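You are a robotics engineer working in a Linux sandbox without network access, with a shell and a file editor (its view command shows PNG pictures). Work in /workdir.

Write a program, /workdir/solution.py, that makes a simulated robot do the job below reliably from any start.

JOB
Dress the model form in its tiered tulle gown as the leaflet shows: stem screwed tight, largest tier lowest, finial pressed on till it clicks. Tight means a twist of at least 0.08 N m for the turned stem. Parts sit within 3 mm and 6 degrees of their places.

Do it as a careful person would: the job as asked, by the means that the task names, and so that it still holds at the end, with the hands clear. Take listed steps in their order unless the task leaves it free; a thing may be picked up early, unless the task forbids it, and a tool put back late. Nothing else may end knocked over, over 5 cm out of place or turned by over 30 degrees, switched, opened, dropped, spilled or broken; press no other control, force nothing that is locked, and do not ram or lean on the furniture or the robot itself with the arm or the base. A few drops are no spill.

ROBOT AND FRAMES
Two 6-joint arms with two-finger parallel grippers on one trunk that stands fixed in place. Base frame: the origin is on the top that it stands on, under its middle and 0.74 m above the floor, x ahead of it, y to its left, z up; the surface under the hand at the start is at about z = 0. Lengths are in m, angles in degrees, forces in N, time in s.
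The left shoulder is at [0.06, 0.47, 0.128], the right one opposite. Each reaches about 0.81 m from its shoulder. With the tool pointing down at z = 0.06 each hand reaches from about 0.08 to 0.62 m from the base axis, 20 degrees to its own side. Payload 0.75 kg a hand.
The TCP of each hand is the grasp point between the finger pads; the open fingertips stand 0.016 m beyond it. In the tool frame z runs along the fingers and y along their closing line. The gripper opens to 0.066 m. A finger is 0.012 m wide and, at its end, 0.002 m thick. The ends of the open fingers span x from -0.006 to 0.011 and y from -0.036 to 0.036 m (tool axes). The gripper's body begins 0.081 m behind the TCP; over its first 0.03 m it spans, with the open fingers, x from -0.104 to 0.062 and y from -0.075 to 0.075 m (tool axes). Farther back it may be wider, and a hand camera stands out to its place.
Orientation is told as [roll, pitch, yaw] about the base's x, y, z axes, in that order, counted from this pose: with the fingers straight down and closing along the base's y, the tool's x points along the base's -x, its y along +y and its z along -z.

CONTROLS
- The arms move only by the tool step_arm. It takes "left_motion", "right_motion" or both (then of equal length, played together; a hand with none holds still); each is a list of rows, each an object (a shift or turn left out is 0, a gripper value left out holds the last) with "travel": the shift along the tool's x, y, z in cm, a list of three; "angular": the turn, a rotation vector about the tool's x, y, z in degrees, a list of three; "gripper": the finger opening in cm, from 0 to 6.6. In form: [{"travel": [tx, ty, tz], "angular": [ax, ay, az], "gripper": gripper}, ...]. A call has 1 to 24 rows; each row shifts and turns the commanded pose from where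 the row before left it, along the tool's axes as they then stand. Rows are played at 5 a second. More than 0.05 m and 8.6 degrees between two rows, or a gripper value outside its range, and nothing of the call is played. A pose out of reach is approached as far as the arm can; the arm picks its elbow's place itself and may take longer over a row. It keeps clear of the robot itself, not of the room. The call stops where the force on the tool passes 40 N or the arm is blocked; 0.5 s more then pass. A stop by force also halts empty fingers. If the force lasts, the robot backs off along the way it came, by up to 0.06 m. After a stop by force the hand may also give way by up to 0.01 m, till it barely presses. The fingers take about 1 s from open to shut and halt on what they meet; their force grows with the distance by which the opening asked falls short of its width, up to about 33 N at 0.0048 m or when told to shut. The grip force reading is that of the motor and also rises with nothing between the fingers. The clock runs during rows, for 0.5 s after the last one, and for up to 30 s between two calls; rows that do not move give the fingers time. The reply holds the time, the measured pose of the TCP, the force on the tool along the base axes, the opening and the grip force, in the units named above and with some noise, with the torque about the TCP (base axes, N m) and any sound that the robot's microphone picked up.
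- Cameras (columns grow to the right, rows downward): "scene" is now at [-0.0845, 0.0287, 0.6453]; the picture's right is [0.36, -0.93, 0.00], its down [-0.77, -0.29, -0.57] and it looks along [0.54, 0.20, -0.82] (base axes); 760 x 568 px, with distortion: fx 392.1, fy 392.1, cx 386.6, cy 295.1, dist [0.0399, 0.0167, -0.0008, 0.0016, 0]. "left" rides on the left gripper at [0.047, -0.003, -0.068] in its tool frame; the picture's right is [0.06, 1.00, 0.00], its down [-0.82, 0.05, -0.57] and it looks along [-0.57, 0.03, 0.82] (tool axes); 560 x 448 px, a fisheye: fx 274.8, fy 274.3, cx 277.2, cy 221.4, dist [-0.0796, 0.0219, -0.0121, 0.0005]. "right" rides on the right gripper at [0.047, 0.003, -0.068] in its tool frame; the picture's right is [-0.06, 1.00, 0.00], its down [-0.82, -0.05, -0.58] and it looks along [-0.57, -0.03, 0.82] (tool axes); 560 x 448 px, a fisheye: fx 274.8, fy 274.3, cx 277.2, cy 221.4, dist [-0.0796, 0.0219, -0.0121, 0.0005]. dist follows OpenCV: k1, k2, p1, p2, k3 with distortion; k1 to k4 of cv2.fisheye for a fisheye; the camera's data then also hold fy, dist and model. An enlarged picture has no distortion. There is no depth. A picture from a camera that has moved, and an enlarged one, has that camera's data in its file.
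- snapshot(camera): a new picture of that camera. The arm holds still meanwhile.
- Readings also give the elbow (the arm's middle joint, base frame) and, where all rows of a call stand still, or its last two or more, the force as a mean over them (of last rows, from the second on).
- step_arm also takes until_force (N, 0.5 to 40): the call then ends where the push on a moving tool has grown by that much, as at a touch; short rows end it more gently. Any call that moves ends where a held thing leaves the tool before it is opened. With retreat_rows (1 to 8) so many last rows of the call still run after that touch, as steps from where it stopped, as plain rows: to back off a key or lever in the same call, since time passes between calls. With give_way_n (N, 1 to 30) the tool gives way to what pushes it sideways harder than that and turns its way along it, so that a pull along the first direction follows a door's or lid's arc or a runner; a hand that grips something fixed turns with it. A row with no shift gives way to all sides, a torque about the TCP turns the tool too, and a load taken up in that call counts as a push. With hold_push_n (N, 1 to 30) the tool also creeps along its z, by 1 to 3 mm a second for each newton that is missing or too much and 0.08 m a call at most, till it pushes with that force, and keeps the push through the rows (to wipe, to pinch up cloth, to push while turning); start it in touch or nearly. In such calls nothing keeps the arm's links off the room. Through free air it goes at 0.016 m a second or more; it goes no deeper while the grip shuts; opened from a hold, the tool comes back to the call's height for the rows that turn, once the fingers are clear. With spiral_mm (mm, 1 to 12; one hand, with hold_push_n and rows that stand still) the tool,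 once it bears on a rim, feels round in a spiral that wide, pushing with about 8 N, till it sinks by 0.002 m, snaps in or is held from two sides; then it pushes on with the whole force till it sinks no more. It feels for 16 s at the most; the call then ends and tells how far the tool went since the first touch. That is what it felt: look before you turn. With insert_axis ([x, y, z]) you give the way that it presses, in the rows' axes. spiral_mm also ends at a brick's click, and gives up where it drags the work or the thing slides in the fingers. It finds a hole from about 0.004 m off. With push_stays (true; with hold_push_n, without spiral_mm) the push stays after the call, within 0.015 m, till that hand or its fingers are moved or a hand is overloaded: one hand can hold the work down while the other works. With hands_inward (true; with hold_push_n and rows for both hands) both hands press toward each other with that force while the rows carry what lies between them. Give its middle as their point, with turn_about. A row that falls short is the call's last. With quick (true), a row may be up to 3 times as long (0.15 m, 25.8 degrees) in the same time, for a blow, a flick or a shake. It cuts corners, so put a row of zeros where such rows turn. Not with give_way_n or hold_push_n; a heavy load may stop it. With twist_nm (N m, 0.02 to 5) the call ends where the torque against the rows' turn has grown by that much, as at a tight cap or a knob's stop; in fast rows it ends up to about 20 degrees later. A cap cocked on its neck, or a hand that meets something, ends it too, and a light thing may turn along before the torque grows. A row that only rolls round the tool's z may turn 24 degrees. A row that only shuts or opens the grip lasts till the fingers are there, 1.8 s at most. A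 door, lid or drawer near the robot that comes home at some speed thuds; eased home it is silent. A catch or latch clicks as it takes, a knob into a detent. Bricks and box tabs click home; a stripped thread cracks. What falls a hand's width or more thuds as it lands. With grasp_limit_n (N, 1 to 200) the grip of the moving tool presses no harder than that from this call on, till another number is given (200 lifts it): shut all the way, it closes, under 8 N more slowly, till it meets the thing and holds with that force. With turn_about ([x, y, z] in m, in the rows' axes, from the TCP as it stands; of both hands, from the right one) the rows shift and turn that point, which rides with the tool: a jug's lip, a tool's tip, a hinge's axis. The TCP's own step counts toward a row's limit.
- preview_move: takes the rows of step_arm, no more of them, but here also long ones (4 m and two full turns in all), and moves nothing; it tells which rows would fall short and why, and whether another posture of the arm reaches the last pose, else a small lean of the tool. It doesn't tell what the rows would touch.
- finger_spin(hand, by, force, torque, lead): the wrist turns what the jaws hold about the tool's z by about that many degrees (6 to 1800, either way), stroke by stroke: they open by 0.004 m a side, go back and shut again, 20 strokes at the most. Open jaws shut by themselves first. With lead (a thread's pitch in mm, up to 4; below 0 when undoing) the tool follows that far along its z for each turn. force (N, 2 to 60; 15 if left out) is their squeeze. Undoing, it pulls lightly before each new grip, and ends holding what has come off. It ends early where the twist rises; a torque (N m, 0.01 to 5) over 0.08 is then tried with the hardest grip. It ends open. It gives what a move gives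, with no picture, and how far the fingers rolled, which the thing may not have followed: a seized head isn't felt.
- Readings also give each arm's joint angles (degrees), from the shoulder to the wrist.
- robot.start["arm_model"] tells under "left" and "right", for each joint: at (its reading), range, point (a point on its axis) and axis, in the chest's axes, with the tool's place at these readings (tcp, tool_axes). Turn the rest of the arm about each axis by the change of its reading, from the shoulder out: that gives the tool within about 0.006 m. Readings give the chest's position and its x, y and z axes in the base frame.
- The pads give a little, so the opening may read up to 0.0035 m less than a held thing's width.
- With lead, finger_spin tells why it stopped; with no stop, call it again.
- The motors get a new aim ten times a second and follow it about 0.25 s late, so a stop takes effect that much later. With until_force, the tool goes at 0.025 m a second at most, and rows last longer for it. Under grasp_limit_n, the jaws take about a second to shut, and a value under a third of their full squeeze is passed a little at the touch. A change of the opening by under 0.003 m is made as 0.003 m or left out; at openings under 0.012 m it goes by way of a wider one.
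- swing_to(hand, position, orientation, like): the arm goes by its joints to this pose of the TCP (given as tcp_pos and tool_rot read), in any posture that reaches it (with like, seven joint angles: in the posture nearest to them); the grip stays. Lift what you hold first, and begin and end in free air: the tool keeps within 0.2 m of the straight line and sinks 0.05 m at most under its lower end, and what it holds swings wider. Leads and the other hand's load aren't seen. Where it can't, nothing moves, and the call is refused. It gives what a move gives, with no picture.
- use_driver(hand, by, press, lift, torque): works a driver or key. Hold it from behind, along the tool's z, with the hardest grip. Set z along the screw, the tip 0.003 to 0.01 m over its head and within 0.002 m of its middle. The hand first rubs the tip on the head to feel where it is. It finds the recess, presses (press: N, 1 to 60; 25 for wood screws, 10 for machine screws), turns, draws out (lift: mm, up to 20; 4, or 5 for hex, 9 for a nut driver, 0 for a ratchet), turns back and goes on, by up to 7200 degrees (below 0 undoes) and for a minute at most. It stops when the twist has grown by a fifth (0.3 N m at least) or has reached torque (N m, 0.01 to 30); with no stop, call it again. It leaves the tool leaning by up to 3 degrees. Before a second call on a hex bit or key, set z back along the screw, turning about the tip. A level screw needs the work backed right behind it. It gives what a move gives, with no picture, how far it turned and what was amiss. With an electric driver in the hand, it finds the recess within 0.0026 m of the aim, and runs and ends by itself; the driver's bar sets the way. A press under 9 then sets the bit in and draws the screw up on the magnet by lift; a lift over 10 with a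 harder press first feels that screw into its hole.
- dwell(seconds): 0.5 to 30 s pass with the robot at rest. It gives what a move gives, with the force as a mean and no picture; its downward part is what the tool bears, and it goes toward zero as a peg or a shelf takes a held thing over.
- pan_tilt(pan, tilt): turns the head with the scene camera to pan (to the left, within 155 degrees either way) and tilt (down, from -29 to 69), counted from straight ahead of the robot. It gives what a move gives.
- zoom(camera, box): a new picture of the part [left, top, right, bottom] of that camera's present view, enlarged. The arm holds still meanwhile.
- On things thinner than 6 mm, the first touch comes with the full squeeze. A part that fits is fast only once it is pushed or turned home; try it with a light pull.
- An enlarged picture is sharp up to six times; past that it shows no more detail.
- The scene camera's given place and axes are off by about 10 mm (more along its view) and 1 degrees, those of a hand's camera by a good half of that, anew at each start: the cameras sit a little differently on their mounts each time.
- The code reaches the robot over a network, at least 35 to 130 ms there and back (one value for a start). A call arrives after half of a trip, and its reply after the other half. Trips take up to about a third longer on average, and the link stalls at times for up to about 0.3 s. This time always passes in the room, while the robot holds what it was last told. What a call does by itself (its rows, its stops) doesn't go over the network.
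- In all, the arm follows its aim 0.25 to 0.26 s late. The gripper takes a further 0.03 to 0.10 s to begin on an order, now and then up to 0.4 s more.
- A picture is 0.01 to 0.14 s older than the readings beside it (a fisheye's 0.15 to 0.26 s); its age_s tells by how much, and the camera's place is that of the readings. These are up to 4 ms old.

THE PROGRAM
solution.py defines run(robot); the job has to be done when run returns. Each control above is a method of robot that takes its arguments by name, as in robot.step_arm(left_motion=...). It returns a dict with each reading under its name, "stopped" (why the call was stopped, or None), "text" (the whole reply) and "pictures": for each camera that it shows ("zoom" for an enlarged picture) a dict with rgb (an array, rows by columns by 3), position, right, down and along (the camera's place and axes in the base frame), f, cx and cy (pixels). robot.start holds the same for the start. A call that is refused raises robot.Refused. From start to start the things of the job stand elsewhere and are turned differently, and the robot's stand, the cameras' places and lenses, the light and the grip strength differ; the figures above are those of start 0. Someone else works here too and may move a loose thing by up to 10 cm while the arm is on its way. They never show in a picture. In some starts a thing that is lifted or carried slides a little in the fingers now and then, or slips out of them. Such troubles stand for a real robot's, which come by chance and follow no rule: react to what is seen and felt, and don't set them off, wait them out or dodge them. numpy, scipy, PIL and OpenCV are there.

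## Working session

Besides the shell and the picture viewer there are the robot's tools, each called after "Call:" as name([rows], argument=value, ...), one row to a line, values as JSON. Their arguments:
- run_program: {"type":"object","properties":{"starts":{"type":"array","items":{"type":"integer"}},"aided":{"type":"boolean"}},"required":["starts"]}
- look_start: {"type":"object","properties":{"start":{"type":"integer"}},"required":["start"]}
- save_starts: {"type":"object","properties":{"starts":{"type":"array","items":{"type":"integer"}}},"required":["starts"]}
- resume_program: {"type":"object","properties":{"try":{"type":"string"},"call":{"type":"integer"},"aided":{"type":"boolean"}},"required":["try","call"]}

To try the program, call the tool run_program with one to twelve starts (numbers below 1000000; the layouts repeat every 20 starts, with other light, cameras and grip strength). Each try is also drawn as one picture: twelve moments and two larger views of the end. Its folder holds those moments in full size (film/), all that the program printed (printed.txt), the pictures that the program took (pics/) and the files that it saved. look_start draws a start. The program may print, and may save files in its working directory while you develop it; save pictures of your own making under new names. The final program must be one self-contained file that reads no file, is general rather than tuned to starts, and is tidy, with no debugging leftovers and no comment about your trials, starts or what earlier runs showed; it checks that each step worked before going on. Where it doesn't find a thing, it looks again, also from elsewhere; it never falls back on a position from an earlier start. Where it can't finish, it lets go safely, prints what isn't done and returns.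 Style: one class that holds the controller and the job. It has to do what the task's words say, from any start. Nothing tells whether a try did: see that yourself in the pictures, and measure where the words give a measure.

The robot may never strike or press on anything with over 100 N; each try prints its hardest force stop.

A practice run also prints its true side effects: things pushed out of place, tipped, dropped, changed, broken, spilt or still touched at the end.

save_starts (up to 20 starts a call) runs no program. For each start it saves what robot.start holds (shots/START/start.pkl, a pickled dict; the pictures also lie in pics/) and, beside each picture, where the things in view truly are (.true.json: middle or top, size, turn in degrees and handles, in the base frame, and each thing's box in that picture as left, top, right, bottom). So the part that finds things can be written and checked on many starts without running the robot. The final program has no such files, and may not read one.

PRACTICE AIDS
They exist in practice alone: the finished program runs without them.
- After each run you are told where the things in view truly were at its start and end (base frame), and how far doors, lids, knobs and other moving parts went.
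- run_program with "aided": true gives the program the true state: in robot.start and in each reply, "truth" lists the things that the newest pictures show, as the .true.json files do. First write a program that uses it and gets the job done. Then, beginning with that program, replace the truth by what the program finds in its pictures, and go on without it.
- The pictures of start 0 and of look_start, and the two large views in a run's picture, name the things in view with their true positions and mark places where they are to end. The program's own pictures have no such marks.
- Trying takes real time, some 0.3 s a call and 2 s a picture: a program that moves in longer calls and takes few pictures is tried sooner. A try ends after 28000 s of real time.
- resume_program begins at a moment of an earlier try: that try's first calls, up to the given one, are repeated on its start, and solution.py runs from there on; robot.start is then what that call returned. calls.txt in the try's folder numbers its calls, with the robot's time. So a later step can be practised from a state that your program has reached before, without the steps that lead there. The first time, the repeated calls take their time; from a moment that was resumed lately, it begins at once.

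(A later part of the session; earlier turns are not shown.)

View /workdir/runs/060_start202/film.png

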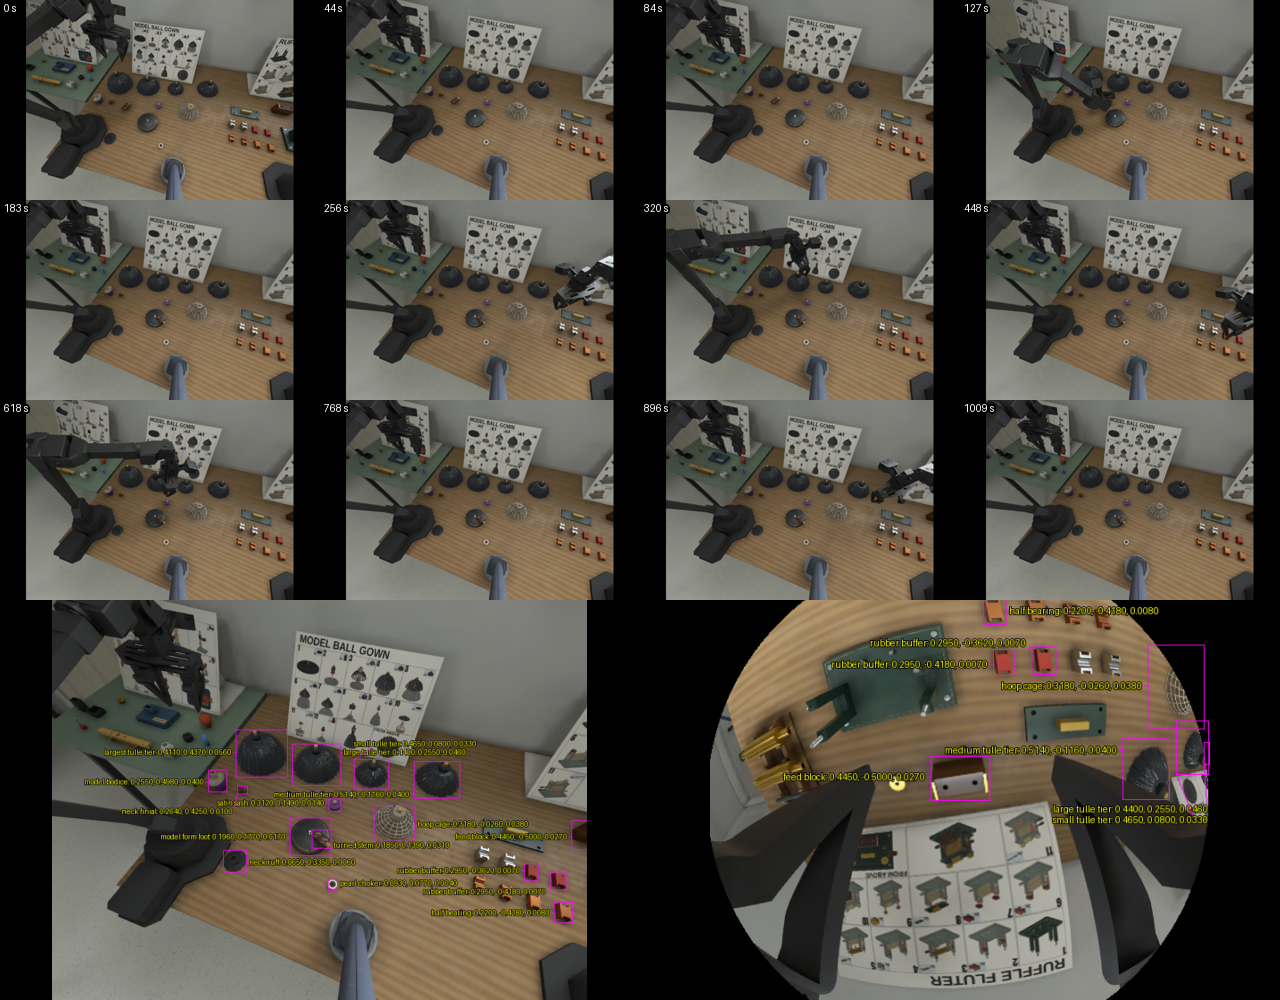

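```bash
cd /workdir; cmp solution.py dev/final_v1.py && echo same; wc -l dev/src/*; cat dev/build.sh; cat dev/src/a_head.py
```

```text
same
  184 dev/src/a_head.py
  192 dev/src/b_geom.py
  188 dev/src/c_vision.py
   70 dev/src/d_colour.py
  437 dev/src/e_ctrl.py
  153 dev/src/f_find.py
  538 dev/src/g_job.py
    4 dev/src/z_run.py
 1766 total
#!/bin/bash
# build.sh [experiment.py]  -> solution.py
cd /workdir
if [ -n "$1" ]; then cat dev/src/[a-y]_*.py dev/harness.py "$1" > solution.py; else cat dev/src/[a-z]_*.py > solution.py; fi
python3 -c "import ast;ast.parse(open('/workdir/solution.py').read())" && wc -l solution.py
"""Dresses the model form in its tiered tulle gown.

The head camera finds the parts, the hand cameras measure them by fitting their outlines, and the
same measurements calibrate both arms. Lengths are in m and angles in radians, except in the table
of parts, which is in mm.
"""
from types import SimpleNamespace as Record

import cv2
import numpy as np
from scipy.optimize import linear_sum_assignment
from scipy.spatial import ConvexHull
from scipy.spatial.transform import Rotation

DEG = np.pi / 180
UP = np.array([0.0, 0.0, 1.0])

# ---------------------------------------------------------------------------------- the robot
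SHOULDER = {'left': np.array([0.06, 0.47, 0.128]), 'right': np.array([0.06, -0.47, 0.128])}
UPPER_ARM = np.array([0.05955, 0.0, 0.3])
FOREARM = 0.3
HAND = 0.2
PINCH = 0.015  # the fingers taper, so they hold this far beyond the TCP
WIDE_OPEN = 0.066
GRIP_FORCE = 22
TOUCH = 9  # a force that friction in the joints doesn't explain
BASE_ZONE = 0.235  # nearer to an arm's base than this, the robot may bar its gripper
LEAD = np.array([0.6, 6, 1.5, 0.6, 0.6, 0.6])  # how fast a command runs ahead to take up friction
TOOL_DOWN = np.diag([-1.0, 1.0, -1.0])
JOINT_LOW = np.array([-150, -95, 34, -165, 12, -168]) * DEG
JOINT_HIGH = np.array([150, 66, 174, 165, 122, 168]) * DEG
PARKED = {'left': np.array([8, -25, 105, 0, 100, 0]) * DEG,
          'right': np.array([-3, -20, 105, 0, 95, 0]) * DEG}
LEANS = np.array([-38, -30, -20, -10, 0, 10, 20, 30, 40, 52])
SLANTS = np.unique([LEANS - 90, LEANS, LEANS + 90]) * DEG  # of the fingers against a part's axis
ENDWISE = len(SLANTS)  # one more way to hold a short part that lies: by its two ends
SKEWS = np.array([0, 15, -15, 30, -30]) * DEG  # the closing fingers turn a lying part so far
# Upright cylinders (x, y, radius, top) around the head's pole and the bases of the arms.
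BODY = [(0.0, 0.0, 0.055, 0.8)] + [
    (x, y, radius, top) for x, y, _ in SHOULDER.values()
    for radius, top in ((0.108, 0.01), (0.088, 0.035), (0.072, 0.08), (0.05, 0.17))]
# How far off the robot may be. A hand: six joint zeros, then shift and turn of the arm's base
# and of the camera on its mount. The left base defines the frame that everything is kept in.
DOUBT = {
    'left': np.r_[0, .3, .3, 4, 3, 3, 0, 0, .7, .2, .2, 0, 6, 6, 6, .4, .4, .4],
    'right': np.r_[2, .3, .3, 4, 3, 3, 10, 10, .7, .2, .2, 0, 6, 6, 6, .4, .4, .4],
    'scene': np.r_[np.zeros(12), 15, 15, 20, 1.5, 1.5, 1.5]}
DOUBT_UNITS = np.repeat([DEG, DEG, 0.001, DEG, 0.001, DEG], 3)


# ---------------------------------------------------------------------------------- the parts
# The least, usual and greatest lean of the fingers (degrees), with play for a misjudged tilt.
NARROW, MEDIUM, WIDE = (-43, 0, 15), (-43, 10, 57), (-54, 10, 84)


def peg(z):
    return [(6, z, 'rs'), (6, z + 10, 'rs'), (4, z + 12, 'r'), (0, z + 12, '')]


def tier(label, radius, top, base):
    drop = top - 16
    return Record(
        label=label, pivot=top - 2, ball=26, rings=[(16.33, top - 15.2)],
        profile=[(0, 0, ''), (radius, 0, ''), (15.92, drop, 's'), (15.92, top - 0.8, 'rs'),
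                 (15.14, top, 'r')] + peg(top),
        body=[(radius + 2, 0), (0.93 * radius, 0.35 * drop), (0.74 * radius, 0.62 * drop),
              (0.5 * radius, 0.84 * drop), (16, top)], colours=['black'], tilts=[0],
        hull=[(radius, 0.35 * drop), (0.9 * radius, 0.62 * drop), (0.7 * radius, 0.84 * drop),
              (0.46 * radius, drop), (16, top + 12)],
        grip=top - 9, width=32, leans=MEDIUM, mouth=top - 22, base=base, slide=12)


# In the order of the leaflet. Heights count from a part's bottom.
# profile: (radius, height, marks) from the bottom up; 'r' marks a rim that shows as an edge and
#   's' a side, up to the next row, that shows in silhouette. rings: thin bright lines.
# pivot, ball: height of the point that tells its position, and radius of a close look round it.
# body: (radius, height) round what has its colours. tilts: how it can rest, the usual way first.
# hull: (radius, top) of cylinders that enclose it. grip, width, leans: how it is held.
# mouth: where its hole begins. slide: how far that goes over the peg below it.
# base: the height of its bottom over the table when it is on the form.
SHAPES = {
    'foot': Record(
        label='foot', pivot=16, ball=62, rings=[],
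        profile=[(0, 0, ''), (53.9, 0, 'rs'), (53.9, 10, 'rs'), (48.1, 16, ''), (3.5, 20, 's'),
                 (3.5, 31.8, 'rs'), (2.9, 32.4, 'r'), (0, 32.4, '')],
        body=[(54, 0), (54, 10), (48, 16)], colours=['black'], tilts=[0],
        hull=[(54, 20), (4, 33)], grip=25, width=7, leans=MEDIUM, mouth=0, base=0, slide=0),
    'stem': Record(
        label='turned stem', pivot=26, ball=33, rings=[],
        profile=[(0, 8, ''), (4.05, 8, ''), (4.05, 0, 'r'), (12.75, 0, 'rs'), (13.6, 1.1, 'rs'),
                 (13.6, 12.1, 's'), (11.9, 15.4, 'rs'), (13.6, 18, 's'), (13.6, 38.9, 'rs'),
                 (12.75, 40, 'r')] + peg(40),
        body=[(13.6, 0), (13.6, 40)], colours=['brown'], tilts=[90, 0],
        hull=[(14, 52)], grip=26, width=27, leans=MEDIUM, mouth=0, base=20, slide=12.5),
    'cage': Record(
        label='hoop cage', pivot=60, ball=26, rings=[],
        profile=[(0, 42, ''), (16.1, 42, 's'), (16.1, 63.2, 'rs'), (15.3, 64, 'r')] + peg(64),
        body=[(56, 0), (48, 18), (34, 32), (16, 64)], colours=['pale'], tilts=[0],
        hull=[(56, 18), (48, 32), (34, 46), (16, 76)],
        grip=55, width=32, leans=MEDIUM, mouth=40, base=20, slide=12),
    'largest': tier('largest tier', 80, 100, 6),
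    'large': tier('large tier', 75, 80, 48),
    'medium': tier('medium tier', 64, 67, 83),
    'small': tier('small tier', 51, 53, 119),
    'sash': Record(
        label='satin sash', pivot=14, ball=26, rings=[(17.1, 0.9), (17.1, 14.7)],
        profile=[(0, 0, ''), (17.05, 0, 's'), (17.05, 15, 's'), (16.05, 16, 'r')] + peg(16),
        body=[(17, 0), (17, 16)], colours=['purple'], tilts=[0, 90, 134],
        hull=[(17, 28)], grip=8, width=34, leans=MEDIUM, mouth=0, base=172, slide=12),
    'bodice': Record(
        label='bodice', pivot=66, ball=48, rings=[],
        profile=[(0, 12, ''), (6.3, 12, ''), (6.3, 0, 'r'), (15.5, 0, 'r'), (22, 42, ''),
                 (12, 52, 's'), (12, 52.9, 'r'), (7.5, 52.9, 'rs'), (7.5, 71, 'rs'),
                 (6.25, 72.1, 'r'), (2.93, 72.1, 'rs'), (2.93, 79.05, 'rs'), (2, 80, 'r'),
                 (0, 80, '')],
        body=[(16, 0), (22, 42), (7.5, 71), (3, 80)], colours=['purple', 'pale'],
        tilts=[0, 79, 110], hull=[(26, 50), (8, 80)],
        grip=61, width=15, leans=WIDE, mouth=0, base=188, slide=12),
    'ruff': Record(
        label='neck ruff', pivot=7, ball=22, rings=[],
        profile=[(7.88, 0, 'rs'), (27, 0, ''), (12.05, 3.5, 'rs'), (12.05, 11, 'r'),
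                 (7.88, 11, 'r'), (7.88, 0, '')],
        body=[(28, 0), (12, 11)], colours=['black'], tilts=[0],
        hull=[(29, 4), (12, 11)], grip=7.5, width=24, leans=NARROW, mouth=0, base=240.7, slide=19),
    'choker': Record(
        label='pearl choker', pivot=4, ball=20, rings=[],
        profile=[(7.9, 0, 'rs'), (11.6, 0, ''), (11.6, 5, ''), (9.65, 8.1, 'r'), (7.9, 8.1, 'r'),
                 (7.9, 0, '')],
        body=[(11.5, 2), (11.5, 6), (9.5, 0)], colours=['pale'], tilts=[0],
        hull=[(12, 8)], grip=3.5, width=23, leans=NARROW, mouth=0, base=251.3, slide=8.7),
    'finial': Record(
        label='finial', pivot=13, ball=21, rings=[],
        profile=[(0, 8, ''), (3.28, 8, ''), (3.28, 0, 'r'), (9.44, 0, 'rs'), (9.88, 1.1, 's'),
                 (9.88, 12, 'rs'), (4.9, 15, 'rs'), (4.9, 16, 'rs'), (7.41, 20, 'rs'),
                 (4.9, 24.5, 'r'), (0, 26, '')],
        body=[(10, 0), (10, 12), (7.4, 20), (4.9, 24.5)], colours=['brown'], tilts=[90, 0],
        hull=[(10, 26)], grip=7.5, width=20, leans=MEDIUM, mouth=0, base=260, slide=8)}
# How parts look in their places. From near by, the foot's gold line shows, and the neck and its
# pin show through ruff and choker. probes: a ring on the part and one on the pale neck, whose
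# lightness tells that the part is there.
IN_PLACE = {
    'foot': dict(
        profile=[(0, 0, ''), (53.9, 0, 'rs'), (53.9, 10, 'rs'), (48.1, 15.2, ''), (0, 20, '')],
        rings=[(46.85, 15.6)]),
    'ruff': dict(
        profile=[(0, 0, ''), (27, 0, ''), (12.1, 3.2, 'rs'), (12.1, 11, 'r'), (7.88, 11, 'r'),
                 (7.5, 11, 's'), (7.5, 18.1, 'rs'), (6.25, 19.2, 'r'), (2.9, 19.2, 'rs'),
                 (2.9, 26.1, 'rs'), (2, 27.1, 'r'), (0, 27.1, '')],
        probes=[(12, 6.5), (5, 19.2)]),
    'choker': dict(
        profile=[(0, -11, ''), (27, -11, ''), (12.15, -7.5, 'rs'), (12.15, 0.5, 'r'),
                 (11.6, 0.6, ''), (11.6, 5, ''), (9.62, 8.1, 'r'), (7.8, 8.1, 'r'), (6.25, 8.7, ''),
                 (2.88, 8.7, 'rs'), (2.88, 15.6, 'rs'), (2, 16.66, 'r'), (0, 16.66, '')],
        probes=[(11.3, 2), (5, 8.7)])}
WORN = {name: Record(**{**vars(shape), **IN_PLACE.get(name, {})}) for name, shape in SHAPES.items()}
# The bodice isn't round, but it lies on its front or back and then shows its full width.
LYING = {'bodice': Record(**{**vars(SHAPES['bodice']), 'profile': [
    *SHAPES['bodice'].profile[:3], (16, 0, 'rs'), (18.2, 10, 's'), (21.1, 20, 's'), (23.8, 30, 's'),
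    (26.2, 41, ''), *SHAPES['bodice'].profile[5:]]})}
# The ruff with its frill on top. Let go on its edge with the tilt TIPPING, it tips right side up.
OVERTURNED = Record(**{**vars(SHAPES['ruff']), **dict(
    body=[(12, 0), (28, 9)], hull=[(29, 11)], grip=7.5, width=55, leans=WIDE)})
TIPPING = 110 * DEG
FLAT = ('ruff', 'choker')
UNFASTENED = {'stem': 0.0045, 'finial': 0.0015}  # how high these stand till screwed or pressed
FINIAL_KNOB = Record(height=24, width=0.02, beyond=0.008)  # a grasp that clears its shoulder
HEM = 0.08
THREAD_LEAD = 0.0015
TIGHT, FIRM = 0.135, 0.18  # the least and the wanted twist as read (N m); 0.025 of it is friction
# Middle and spread of lightness, red over green and blue over green (logarithms), against wood.
COLOURS = {'wood': ((0, 0, 0), (0.25, 0.04, 0.05)),
           'shade': ((-0.35, -0.03, 0.05), (0.2, 0.035, 0.05)),
           'black': ((-0.42, -0.18, 0.245), (0.3, 0.05, 0.06)),
           'brown': ((-0.42, 0.09, 0.04), (0.22, 0.055, 0.08)),
           'pale': ((0.4, -0.12, 0.12), (0.25, 0.05, 0.06)),
           'purple': ((-0.1, 0.08, 0.65), (0.35, 0.11, 0.17))}
# The stretch of table that is searched: its middle and half its size.
TABLE_MIDDLE, TABLE_REACH = np.array([0.28, 0.18, 0.02]), np.array([0.28, 0.5])


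class Setback(Exception):
    """A step did not work out."""
```

```bash
cd /workdir; cat dev/src/b_geom.py dev/src/c_vision.py
```

```text
# ---------------------------------------------------------------------------------- geometry
def length(vectors):
    return np.linalg.norm(vectors, axis=-1)


def unit(vectors):
    return vectors / np.maximum(length(vectors)[..., None], 1e-15)


def spin(vectors):
    return Rotation.from_rotvec(vectors).as_matrix()


def euler(order, *angles):
    angles = np.stack(np.broadcast_arrays(*angles), -1)
    rotations = Rotation.from_euler(order, angles.reshape(-1, len(order))).as_matrix()
    return rotations.reshape(*angles.shape[:-1], 3, 3)


def apply(rotations, vectors):
    return np.einsum('...ij,...j->...i', rotations, vectors)


def undo(rotations, vectors):
    return np.einsum('...ji,...j->...i', rotations, vectors)


def angle_between(a, b):
    return np.arctan2(length(np.cross(a, b)), np.sum(a * b, -1))


def align(a, b):
    """The least rotation that turns direction a into b."""
    about = unit(np.cross(a, b) + np.cross(a, [1e-8, 2e-8, 3e-8]))
    return spin(about * angle_between(a, b)[..., None])


def tool_axes(heading, lean):
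    """Fingers down with the camera facing along heading, then leant to point that way."""
    return euler('ZY', heading, -np.asarray(lean)) @ TOOL_DOWN


def arm_chain(joints):
    """TCP, tool axes, wrist and elbow, told from the shoulder."""
    turn, lift, bend, twist, pitch, roll = np.moveaxis(joints, -1, 0)
    elbow = euler('ZY', turn, lift) @ UPPER_ARM
    forearm = euler('ZY', turn, lift + bend)
    wrist = elbow + FOREARM * forearm[..., 2]
    axes = forearm @ euler('ZYZ', twist, pitch, roll)
    return wrist + HAND * axes[..., 2], axes, wrist, elbow


def arm_joints(tcp, axes):
    """The inverse of arm_chain. Out of reach, the arm is stretched toward the pose."""
    wrist = tcp - HAND * axes[..., 2]
    upper, span = length(UPPER_ARM), length(wrist)
    kink = np.arctan2(UPPER_ARM[0], UPPER_ARM[2])
    at_shoulder = np.clip((upper ** 2 + span ** 2 - FOREARM ** 2) / (2 * upper * span), -1, 1)
    at_elbow = np.clip((upper ** 2 + FOREARM ** 2 - span ** 2) / (2 * upper * FOREARM), -1, 1)
    turn = np.arctan2(wrist[..., 1], wrist[..., 0])
    lift = np.arctan2(length(wrist[..., :2]), wrist[..., 2]) - np.arccos(at_shoulder) - kink
    bend = np.pi - np.arccos(at_elbow) + kink
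    rest = np.swapaxes(euler('ZY', turn, lift + bend), -1, -2) @ axes
    return np.stack([turn, lift, bend, np.arctan2(rest[..., 1, 2], rest[..., 0, 2]),
                     np.arccos(np.clip(rest[..., 2, 2], -1, 1)),
                     np.arctan2(rest[..., 2, 1], -rest[..., 2, 0])], -1)


def joint_room(joints):
    """The least angle by which a joint stays within its range; below 0 if one doesn't."""
    room = np.minimum(joints - JOINT_LOW, JOINT_HIGH - joints).min(-1)
    # With the long side of the gripper toward the forearm, the wrist folds less far.
    folded = np.where(abs(joints[..., 5]) > 90 * DEG, 110 * DEG - joints[..., 4], np.inf)
    return np.minimum(room, folded)


def posture_cost(joints):
    """How awkward postures are: a joint near its limit, or the wrist turned far."""
    cramped = np.maximum(1 - joint_room(joints) / (15 * DEG), 0)
    return 2 * cramped ** 2 + 0.15 * joints[..., 5] ** 2 + 0.3 * joints[..., 3] ** 2


def base_distance(joints):
    """How far the body of a gripper is from the foot of its arm."""
    tcp, axes, _, _ = arm_chain(joints)
    return length(tcp - 0.08 * axes[..., 2] + 0.113 * UP)


def pose_steps(path):
    """The shifts and turns (degrees) along a path of joint angles, each in the tool's axes."""
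    tcp, axes, _, _ = arm_chain(path)
    turns = Rotation.from_matrix(np.swapaxes(axes[:-1], 1, 2) @ axes[1:])
    return undo(axes[:-1], np.diff(tcp, axis=0)), turns.as_rotvec(degrees=True)


def motion_rows(path):
    return [{'travel': (100 * shift).tolist(), 'angular': turn.tolist()}
            for shift, turn in zip(*pose_steps(path))]


def hand_points(opening):
    """Points on the fingers, the camera and the body of a gripper, in tool axes."""
    points = [(x, side * (opening / 2 + y), z) for side in (-1, 1)
              for z, half, thick in ((0.016, 0.005, 0.003), (-0.005, 0.01, 0.012),
                                     (-0.03, 0.014, 0.022), (-0.055, 0.018, 0.03))
              for x in (-half, max(half, 0.011)) for y in (0, thick)]
    points += [(x, y, -0.066) for x in (0.035, 0.056) for y in (-0.015, 0.015)]
    points += [(x, y, z) for x in np.linspace(-0.104, 0.062, 7)
               for y in np.linspace(-0.075, 0.075, 6) for z in (-0.081, -0.125)
               if z > -0.1 or abs(y) > 0.07 or not -0.1 < x < 0.06]
    points += [(x, y, -0.17) for x in (-0.04, 0.04) for y in (-0.04, 0.04)]
    return np.array(points)


def lowest_point(tcp, axes, opening):
    return tcp[..., 2] + (axes[..., 2, :] @ hand_points(opening).T).min(-1)


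def on_axis(shape, pivot, axis, height):
    """The point of a part's axis at a height (mm) over its bottom."""
    return pivot + axis * (height - shape.pivot) / 1000


def grasp(shape, slant=0):
    """How a part is held: at which height (mm) and width, and how far beyond the TCP."""
    if slant == ENDWISE:
        top = shape.hull[-1][1]
        return Record(height=top / 2, width=top / 1000, beyond=PINCH - 0.003)
    return Record(height=shape.grip, width=shape.width / 1000, beyond=PINCH)


def opening_for(width):
    return min(width + 0.018, WIDE_OPEN)


def grasp_point(shape, pivot, axis, grip, axes):
    """Where the TCP is when it holds a part."""
    return on_axis(shape, pivot, axis, grip.height) - grip.beyond * axes[..., 2]


def approaches(shape, axis):
    """For each slant, tool axes that are turned about a part's axis in several ways."""
    slanted = tool_axes(0, SLANTS)[:, None]
    if abs(axis[2]) > 0.95:
        return align(UP, axis) @ euler('ZY', np.arange(36) * 10 * DEG, 0) @ slanted
    level = unit(np.cross(UP, axis))
    rolls = np.add.outer([0, 180], [0, -8, 8, -15, 15, -22, 22]).ravel() * DEG
    axes = np.c_[np.cross(level, axis), level, axis] @ euler('ZY', rolls, 0) @ slanted
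    if grasp(shape, ENDWISE).width > WIDE_OPEN - 0.01:
        return axes
    headings = np.arctan2(level[1], level[0]) + np.repeat([0, np.pi], 7)
    leans = np.tile([-35, -27, -20, -10, 10, 22, 35], 2) * DEG
    return np.vstack([axes, [tool_axes(headings, leans)]])


def ring_points(shape, rings, axis, count):
    """Points on rings (radius, height) around a part's axis, told from its pivot."""
    around = np.arange(count) * 2 * np.pi / count
    points = [(r * np.cos(a), r * np.sin(a), z - shape.pivot) for r, z in rings for a in around]
    return np.array(points) @ align(UP, axis).T / 1000


def resting_height(shape, axis):
    """The height of a part's pivot when it rests on the table."""
    return -ring_points(shape, shape.body, axis, 20)[:, 2].min()


def middle_of(shape, pivot, axis):
    return on_axis(shape, pivot, axis, np.mean(shape.body, 0)[1])


def hull_points(shape, pivot, axis):
    return pivot + ring_points(shape, [(shape.hull[0][0], 0)] + shape.hull, axis, 10)


def hull_cylinders(shape, pivot, axis):
    """Upright cylinders (x, y, radius, top) that enclose a part."""
    if axis[2] > 0.95:
        return [(*pivot[:2], r / 1000, on_axis(shape, pivot, UP, z)[2]) for r, z in shape.hull]
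    levels = [(shape.hull[0][0], 0)] + shape.hull
    balls = [(on_axis(shape, pivot, axis, z), r / 1000) for r, z in levels]
    return [(*middle[:2], r, middle[2] + r) for middle, r in balls]


def gap(points, cylinders):
    """The distance of each point from the nearest cylinder; below 0 inside one."""
    x, y, radius, top = np.array(cylinders, 'f4').T
    points = points.astype('f4')[..., None]
    beside = np.hypot(points[..., 0, :] - x, points[..., 1, :] - y) - radius
    return np.maximum(beside, points[..., 2, :] - top).min(-1)


# ---------------------------------------------------------------------------------- outlines
def camera_axes(picture):
    return np.array([picture['right'], picture['down'], picture['along']]).T


def lens_pixel(picture, point):
    """Where a point, given in the camera's axes, lies in a picture that isn't enlarged."""
    k = picture['dist']
    off = length(point[:2]) + 1e-9
    if picture['model'] == 'fisheye':
        t = np.arctan2(off, point[2])
        radius = t * (1 + k[0] * t ** 2 + k[1] * t ** 4 + k[2] * t ** 6 + k[3] * t ** 8)
    else:
        t = off / max(point[2], 1e-3)
        radius = t * (1 + k[0] * t ** 2 + k[1] * t ** 4)
    return point[:2] / off * radius * picture['f'] + [picture['cx'], picture['cy']]


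def pixels(view, points):
    return points[..., :2] / points[..., 2:] * view.f + view.centre


def visible(shape, points, eye):
    """Which points of a turned part no band of its profile hides from the eye (part's axes)."""
    r, z = np.array([row[:2] for row in shape.profile], float).T
    rise = np.where(abs(np.diff(z)) < 1e-3, 1e-3, np.diff(z))
    slope = np.diff(r) / rise
    ray = unit(eye - points)
    radius, growth = r[:-1] + slope * (points[:, 2:] - z[:-1]), slope * ray[:, 2:]
    a = np.sum(ray[:, :2] ** 2, 1, keepdims=True) - growth ** 2
    b = np.sum(points[:, :2] * ray[:, :2], 1, keepdims=True) - radius * growth
    c = np.sum(points[:, :2] ** 2, 1, keepdims=True) - radius ** 2
    square = b * b - a * c
    hidden = np.zeros(len(points), bool)
    for sign in (1, -1):
        far = (sign * np.sqrt(np.maximum(square, 0)) - b) / np.where(abs(a) < 1e-12, 1e-12, a)
        share = (points[:, 2:] + far * ray[:, 2:] - z[:-1]) / rise
        hidden |= ((square > 0) & (far > 0.4) & (share >= 0) & (share <= 1)).any(1)
    return ~hidden


def outline(shape, eye, step):
    """Rows (point, tangent, is a ring) along the lines that a part shows, in its own axes (mm)."""
    lines = []
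    circles = [(r, z, 0) for r, z, marks in shape.profile if 'r' in marks]
    for r, z, ring in circles + [(r, z, 1) for r, z in shape.rings]:
        count = int(np.clip(2 * np.pi * r / step, 12, 90))
        a = (np.arange(count) + 0.5) * 2 * np.pi / count
        lines.append(np.broadcast_arrays(r * np.cos(a), r * np.sin(a), z,
                                         -np.sin(a), np.cos(a), 0, ring))
    for (r1, z1, marks), (r2, z2, _) in zip(shape.profile, shape.profile[1:]):
        if 's' not in marks or z1 == z2:
            continue
        cos = (r1 + (r2 - r1) / (z2 - z1) * (eye[2] - z1)) / eye[0]
        if abs(cos) < 1:
            count = max(1, int(np.hypot(r2 - r1, z2 - z1) / step))
            share = (np.arange(count) + 0.5) / count
            r, z = r1 + (r2 - r1) * share, z1 + (z2 - z1) * share
            for sin in np.sqrt(1 - cos ** 2) * np.array([1, -1]):
                lines.append(np.broadcast_arrays(r * cos, r * sin, z, (r2 - r1) * cos,
                                                 (r2 - r1) * sin, z2 - z1, 0))
    rows = np.hstack(lines).T
    return rows[visible(shape, rows[:, :3], eye)]


def trace(view, shape, pivot, axis, spacing):
    """The outline in a view: points (camera's axes), pixels, normals and which are rings."""
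    base = pivot - axis * shape.pivot / 1000
    across = unit(base @ axis * axis - base + 1e-9)
    axes = np.c_[across, np.cross(axis, across), axis]
    rows = outline(shape, -base @ axes * 1000, max(spacing * pivot[2] * 1000 / view.f, 0.6))
    points = base + rows[:, :3] @ axes.T / 1000
    at = pixels(view, points)
    along = unit(pixels(view, points + unit(rows[:, 3:6]) @ axes.T * 1e-5) - at)
    keep = (at > 3).all(1) & (at < view.size - 4).all(1) & (points[:, 2] > 0.01)
    return points[keep], at[keep], (along[:, ::-1] * [1, -1])[keep], rows[keep, 6] > 0


def edges_across(view, at, normals, rings, reach, blur, line_width):
    """Offsets along each normal at which an edge (or a bright line) lies, and their strengths."""
    if blur not in view.blurred:
        view.blurred[blur] = cv2.GaussianBlur(view.tone, (0, 0), blur)
    step = blur / 1.5
    k, count = max(1, round(line_width / step)), int(reach / step)
    offsets = np.arange(-count - k, count + k + 1) * step
    tone = 0
    for aside in (-2, 0, 2):
        start = at + aside * normals[:, ::-1] * [-1, 1]
        spots = (start[:, None] + offsets[:, None] * normals[:, None]).astype('f4')
        tone = tone + cv2.remap(view.blurred[blur], spots, None, cv2.INTER_LINEAR,
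                                borderMode=cv2.BORDER_REPLICATE) / 3
    end = len(offsets) - k
    edge = length(tone[:, k + 1:end + 1] - tone[:, k - 1:end - 1]) * 1.875
    grey = tone.mean(2)
    left, right = grey[:, k:-k] - grey[:, :-2 * k], grey[:, k:-k] - grey[:, 2 * k:]
    line = np.where(np.minimum(left, right) > 0, 0.85 * (left + right), 0)
    strength = np.where(rings[:, None], line, edge)
    a, b, c = strength[:, :-2], strength[:, 1:-1], strength[:, 2:]
    peak = (b > a) & (b >= c) & (b > 0.035)
    exact = offsets[k + 1:-k - 1] + step * 0.5 * (a - c) / np.minimum(a - 2 * b + c, -1e-9)
    return np.where(peak, exact, 0), np.where(peak, b / (b + 0.15), 0)


def edge_field(view, shrink):
    """The direction of the edges in a shrunk view, as cosine and sine of twice its angle."""
    if shrink not in view.fields:
        small = cv2.resize(view.tone, None, fx=shrink, fy=shrink, interpolation=cv2.INTER_AREA)
        small = cv2.GaussianBlur(small, (0, 0), 0.8)
        dx, dy = cv2.Sobel(small, cv2.CV_32F, 1, 0) / 8, cv2.Sobel(small, cv2.CV_32F, 0, 1) / 8
        xx, yy, xy = (dx * dx).sum(2), (dy * dy).sum(2), (dx * dy).sum(2)
        field = np.dstack([xx - yy, 2 * xy]) / (xx + yy + 4e-4)[..., None]
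        view.fields[shrink] = cv2.GaussianBlur(field, (0, 0), 1)
    return view.fields[shrink]


def slide_outline(view, shape, pivot, axes, reach, scales=(1,)):
    """Slides outlines over a view; gives (score, pivot, axis) of the best places, best first."""
    shrink = min(1, pivot[2] / view.f / 0.0005)
    n = int(reach / pivot[2] * view.f * shrink) + 1
    field = np.pad(edge_field(view, shrink), ((n, n + 1), (n, n + 1), (0, 0)))
    found = []
    for axis in axes:
        for scale in scales:
            _, at, normals, _ = trace(view, shape, pivot * scale, axis, 2 / shrink)
            if len(at) < 10:
                continue
            nx, ny = normals.T.astype('f4')
            cells = np.round((at + 0.5) * shrink - 0.5).astype(int)
            score = sum(field[y:y + 2 * n + 1, x:x + 2 * n + 1] @ weight for (x, y), weight
                        in zip(cells, np.c_[nx * nx - ny * ny, 2 * nx * ny])) / len(at)
            for _ in range(2):
                y, x = np.unravel_index(score.argmax(), score.shape)
                shift = np.array([x - n, y - n, 0]) / shrink * pivot[2] / view.f
                found.append((score[y, x], (pivot + shift) * scale, axis))
                score[max(0, y - 4):y + 5, max(0, x - 4):x + 5] = -1
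    return sorted(found, key=lambda place: -place[0])


def fit_outline(view, shape, pivot, axis, tilt_doubt):
    """Draws an outline onto the edges near it. Gives its pose in the camera's axes, how well the
    edges back it (power) and how firmly they fix it (information), or None."""
    first_pivot, first_axis = pivot, axis
    prior = np.repeat([0.01, tilt_doubt], 3) ** -2.0
    mm = view.f / pivot[2] / 1000
    widths = max(mm, 2) * 0.7 ** np.arange(12)
    for width in [*widths[widths > 0.7], 0.7, 0.7]:
        points, at, normals, rings = trace(view, shape, pivot, axis, 6)
        if len(points) < 12:
            return None
        offsets, strengths = edges_across(view, at, normals, rings, 3 * width + 2,
                                          1 + (width > 4.5), max(0.7 * mm, 2))
        pull = np.c_[normals, -np.sum(normals * points[:, :2], 1) / points[:, 2]]
        pull *= view.f / points[:, 2:]
        slopes = np.c_[pull, np.cross(points - pivot, pull)]
        back = np.r_[first_pivot - pivot, np.cross(axis, first_axis)]
        step = np.zeros(6)
        for _ in range(3):
            votes = strengths * np.exp(-0.5 * ((offsets - (slopes @ step)[:, None]) / width) ** 2)
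            total = votes.sum(1)
            weighted = slopes.T * total / (total + 0.1) / max(width, 1) ** 2 / 4
            information = weighted @ slopes
            aims = (votes * offsets).sum(1) / (total + 1e-9)
            step = np.linalg.solve(information + np.diag(prior), weighted @ aims + prior * back)
        pivot, axis = pivot + step[:3], spin(step[3:]) @ axis
    near = abs(offsets - (slopes @ step)[:, None]) < max(1, 0.12 * mm)
    return Record(pivot=pivot, axis=axis, power=(strengths * near).max(1).mean(),
                  information=information)


def best_fit(view, shape, pivot, axes, reach, tilt_doubt):
    """Seeks a part within reach of a place, with its axis near one of axes (camera's axes)."""
    scales = (0.92, 1, 1.08) if reach > 0.012 and len(axes) == 1 else (1,)
    places = slide_outline(view, shape, pivot, axes, reach, scales)[:3 + len(axes) // 4]
    fits = [fit_outline(view, shape, at, axis, tilt_doubt) for _, at, axis in places]
    return max(filter(None, fits), key=lambda fit: fit.power, default=None)


def fit_weights(fit):
    """Two directions across the fitted axis, and the matrix that turns a miss of the pivot and
    a tilt about these directions into standard deviations."""
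    across = align(UP, fit.axis)[:, :2]
    pick = np.block([[np.eye(3), np.zeros((3, 3))], [np.zeros((2, 3)), across.T]])
    spread = pick @ np.linalg.inv(fit.information + np.eye(6)) @ pick.T
    spread += np.diag([3e-4, 3e-4, 3e-4, 0.005, 0.005]) ** 2
    spread[:3, :3] += np.outer(fit.pivot, fit.pivot) * 0.004 ** 2
    return across, np.linalg.cholesky(np.linalg.inv(spread)).T
```

```bash
cd /workdir; cat dev/src/d_colour.py dev/src/f_find.py
```

```text
# ---------------------------------------------------------------------------------- colours
def colour_shares(view):
    """For each of the colours, a map of how surely the pixels of a view have it."""
    tone = cv2.GaussianBlur(view.tone, (0, 0), 0.8)
    wooden = tone[tone[..., 0] - tone[..., 2] > 0.22]
    tone -= np.median(wooden, 0) if len(wooden) else 0
    red, green, blue = np.moveaxis(tone, 2, 0)
    looks = np.dstack([tone.mean(2), red - green, blue - green])
    near = {name: np.exp(-0.5 * length((looks - middle) / spread) ** 2).astype('f4')
            for name, (middle, spread) in COLOURS.items()}
    total = sum(near.values()) + 0.02
    return {name: share / total for name, share in near.items()}


def likeness(view, shape, pivots, axis):
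    """For each pivot, by how much a part's silhouette holds more of the part's colours than the
    band around it does."""
    colour = sum(view.colours[name] for name in shape.colours)
    colour = cv2.GaussianBlur(colour, (0, 0), shape.hull[0][0] / 25)
    ways = euler('ZY', np.arange(20) * 18 * DEG, 0)[:, :2, 0].astype('f4')
    pivots = (np.atleast_2d(pivots) - view.place) @ view.axes
    body = pivots[:, None] + ring_points(shape, shape.body, axis, 20) @ view.axes
    body = pixels(view, body).astype('f4')
    rim = np.take_along_axis(body, (ways @ body.swapaxes(1, 2)).argmax(2)[..., None], 1)
    middle, margin = rim.mean(1, keepdims=True), ways * view.f / pivots[:, 2, None, None]
    inside = np.hstack([middle + share * (rim - middle) for share in (0.45, 0.72, 0.92)])
    outside = np.hstack([middle + 1.04 * (rim - middle) + far * margin for far in (0.001, 0.005)])
    held, spilt = (cv2.remap(colour, spots.astype('f4'), None, cv2.INTER_LINEAR).mean(1)
                   for spots in (inside, outside))
    return np.where(((outside > 0) & (outside < view.size)).all((1, 2)), held - spilt, 0)


def ruff_shape(view, pivot):
    """Which way up the ruff lies, told by where its frill shows round its collar."""
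    upright, overturned = (likeness(view, shape, pivot, UP)[0]
                           for shape in (SHAPES['ruff'], OVERTURNED))
    return OVERTURNED if overturned > upright + 0.1 else SHAPES['ruff']


def lightness_agrees(view, shape, fit):
    """Whether a fitted part is as dark or as pale as it should be, if its shape has probes."""
    tones = []
    for ring in getattr(shape, 'probes', ()):
        points = fit.pivot + ring_points(shape, [ring], fit.axis, 24)
        spots = pixels(view, points[length(points).argsort()[:12]]).astype('f4')
        tones.append(np.median(cv2.remap(view.tone, spots[None], None, cv2.INTER_LINEAR)))
    return not tones or (tones[0] < tones[1] - 0.55) == ('black' in shape.colours)


def likely_places(view, shape, tilt):
    """Rows (likeness, pivot, axis) of where a view suggests that a part rests with a tilt."""
    radius = int(shape.hull[0][0] / 1000 * view.f * -view.axes[2, 2] / view.place[2]) + 1
    colour = view.colours[shape.colours[0]]
    blob = cv2.blur(colour, (2 * radius, 2 * radius)) - cv2.blur(colour, (4 * radius, 4 * radius))
    step = max(2, radius // 8)
    spots = np.argwhere(blob[::step, ::step] > 0.1 / len(shape.colours) ** 3)[:, ::-1] * step
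    rays = np.c_[(spots - view.centre) / view.f, np.ones(len(spots))] @ view.axes.T
    rays = rays[rays[:, 2] < -0.3]
    rows = [np.zeros((0, 7))]
    for axis in euler('ZY', np.arange(16 if tilt else 1) * 22.5 * DEG, tilt * DEG)[..., 2]:
        offset = middle_of(shape, np.zeros(3), axis)
        drop = resting_height(shape, axis) + offset[2] - view.place[2]
        pivots = view.place + rays * drop / rays[:, 2:] - offset
        pivots = pivots[(abs(pivots - TABLE_MIDDLE)[:, :2] < TABLE_REACH).all(1)][:30000]
        if len(pivots):
            score = likeness(view, shape, pivots, axis)
            rows.append(np.c_[score, pivots, np.tile(axis, (len(pivots), 1))][score > 0.15])
    return np.vstack(rows)


    # ------------------------------------------------------------------------------ finding
    def survey(self, camera, points, radius):
        """Wide views round these points, with their colours told apart."""
        views = list(filter(None, (self.view(camera, point, radius) for point in points)))
        for view in views:
            view.colours = colour_shares(view)
        return views

    def hidden(self, eye, point, but=()):
        """Whether a point lies in or, seen from the eye, behind a part or an arm's base."""
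        ray = point + np.linspace(0, 0.6, 40)[:, None] * (eye - point)
        return gap(ray, self.obstacles(but)[1:]).min() < -0.003

    def guesses(self, views, part, tilt):
        """Places at which both the colours and the outline of a part show in the views."""
        shape, guesses = part.shape, []
        fan = spin(np.arange(-21, 22, 7)[:, None] * DEG * UP) if tilt else np.eye(3)
        reach = 0.022 if part.name == 'bodice' else 0.005 + shape.hull[0][0] / 5000
        rows = np.vstack([likely_places(view, shape, tilt) for view in views])
        for _ in range(20 if tilt else 8):
            if len(rows) == 0:
                break
            pivot, axis = rows[rows[:, 0].argmax(), 1:].reshape(2, 3)
            alike = length(rows[:, 1:4] - pivot) < 0.008 + shape.hull[0][0] / 1200
            rows = rows[~alike | (rows[:, 4:] @ axis < 0.85)]
            middle = middle_of(shape, pivot, axis)
            view = min(views, key=lambda view: abs(
                pixels(view, (middle - view.place) @ view.axes) / view.size - 0.5).max())
            fit = (not self.hidden(view.place, middle)
                   and self.fit_in(view, shape, pivot, fan @ axis, reach, 0.2 if tilt else 0.03))
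            if not fit or fit.power < 0.36:
                continue
            pivot, axis = self.resting_pose(part, fit)
            look = ruff_shape(view, pivot) if part.name == 'ruff' else shape
            like = likeness(view, look, pivot, axis)[0]
            refuted = any(length(pivot - place) < 0.02 for place in part.refuted)
            if like > 0.22 and not (refuted and view.camera == 'scene'):
                merit = like ** 2 * fit.power ** 3 * (1 if tilt == shape.tilts[0] else 0.6)
                guesses.append(Record(part=part, shape=look, fit=fit, merit=merit,
                                      offset=middle_of(shape, pivot, axis) - view.place))
        return guesses

    def identify(self, views, parts):
        """Shares out the things in the views among these parts, and looks at each closely."""
        for view in views:
            view.place, view.axes = self.camera_pose(view.camera, view.reading)
        guesses = [guess for part in parts for tilt in part.shape.tilts if views
                   for guess in self.guesses(views, part, tilt)]
        things, scores, chosen = [], np.zeros((len(parts), len(guesses))), {}
        for guess in sorted(guesses, key=lambda guess: -guess.merit):
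            near = [k for k, ray in enumerate(things) if length(np.cross(ray, guess.offset)) < 0.03]
            if not near:
                things.append(unit(guess.offset))
            cell = parts.index(guess.part), near[0] if near else len(things) - 1
            if cell not in chosen:
                scores[cell], chosen[cell] = guess.merit, guess
        for cell in zip(*linear_sum_assignment(scores, maximize=True)):
            if cell in chosen:
                part, fit = chosen[cell].part, chosen[cell].fit
                part.shape = chosen[cell].shape
                fit = self.sight(fit.camera, part.shape, *self.resting_pose(part, fit), 0.004)
                if fit:
                    self.note(part, fit)

    def lost_parts(self):
        return [part for part in self.parts.values() if part.lost]

    def search_by_head(self):
        if self.lost_parts():
            self.park_both()
            tiles = [np.array([x, y, 0.03]) for x in (0.15, 0.4) for y in (-0.1, 0.18, 0.46)]
            views = self.survey('scene', tiles, 0.2)
            if not self.sightings:  # the foot's size tells how far the table is
                self.identify(views, [self.parts['foot']])
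            self.identify(views, self.lost_parts())

    def look_from(self, point, distance, variant=0):
        """Takes a hand's camera to an easy viewpoint of a point. Gives its arm, or None."""
        options = []
        for arm in self.arms.values():
            joints = self.viewpoints(arm, point, distance)
            if len(joints):
                costs = posture_cost(joints) + 0.1 * length(joints - arm.joints)
                eyes, _ = self.camera_pose(arm.side, joints)
                options += [(cost, arm.side, posture) for cost, posture, eye
                            in zip(costs, joints, eyes) if not self.hidden(eye, point + 0.02 * UP)]
        if not options:
            return None
        options.sort(key=lambda option: option[0])
        _, side, posture = options[7 * variant % len(options)]
        self.travel(self.use(side), posture, grip=WIDE_OPEN)
        return self.arms[side]

    def search_by_hand(self, part):
        """Looks for a part where it was, then where the head can't see, then all over."""
        eye, _ = self.camera_pose('scene')
        grid = np.mgrid[0.08:0.53:0.04, -0.24:0.63:0.04, 0.02:1].reshape(3, -1).T
        grid = grid[gap(grid, self.obstacles()) > 0.015]
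        urgency = np.array([self.hidden(eye, spot) for spot in grid]) - length(grid - part.pivot)
        spot = part.pivot * [1, 1, 0] + 0.02 * UP
        while part.lost and len(grid):
            arm = self.look_from(spot, 0.16)
            if arm:
                self.identify(self.survey(arm.side, [spot], 0.14), self.lost_parts())
            unseen = length(grid - spot) > (0.085 if arm else 0.01)
            grid, urgency = grid[unseen], urgency[unseen]
            spot = grid[urgency.argmax()] if len(grid) else None
        if part.lost:
            raise Setback(f'the {part.shape.label} is nowhere to be seen')

    def check_table(self):
        """Looks whether the loose parts are where they were, and seeks those that aren't."""
        self.park_both()
        view, = self.survey('scene', [TABLE_MIDDLE], 0.42)
        for part in self.parts.values():
            shape, pivot, axis = part.shape, part.pivot, part.axis
            if (not part.lost and part not in self.tower
                    and not self.hidden(view.place, middle_of(shape, pivot, axis), [part])
                    and likeness(view, shape, pivot, axis)[0] < 0.45):
                part.lost = not self.sight('scene', shape, pivot, axis, 0.004)
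        self.search_by_head()

    def look_on_form(self, part):
        """Seeks a part at its place on the form with a hand's camera."""
        for variant in range(2):
            arm = self.look_from(self.home(part) + 0.01 * UP, 0.07, variant)
            fit = arm and self.sight(arm.side, WORN[part.name], self.home(part), UP, 0.02, 0.2)
            if fit and fit.power > 0.36 and self.seen_pose(fit)[0][2] > self.home(part)[2] - 0.004:
                return fit
        return None

    def over_form(self, part):
        return bool(self.tower) and length((part.pivot - self.home(part))[:2]) < 0.03

    def check_form(self):
        """Measures the top of the form afresh. A part that is gone from there counts as lost."""
        part = self.next_part()
        if self.tower and (part.lost or self.over_form(part)):
            fit = self.look_on_form(part)
            part.lost = not fit
            if fit:
                self.note(part, fit)
                if part.name != 'stem':  # any other part hides the one under it
                    return
        while self.tower:
            top = self.tower[-1]
            fit = (self.sight('scene', WORN[top.name], top.pivot, UP, 0.008)
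                   or self.look_on_form(top))
            if fit:
                self.note(top, fit)
                return
            self.tower.pop().lost = True
```

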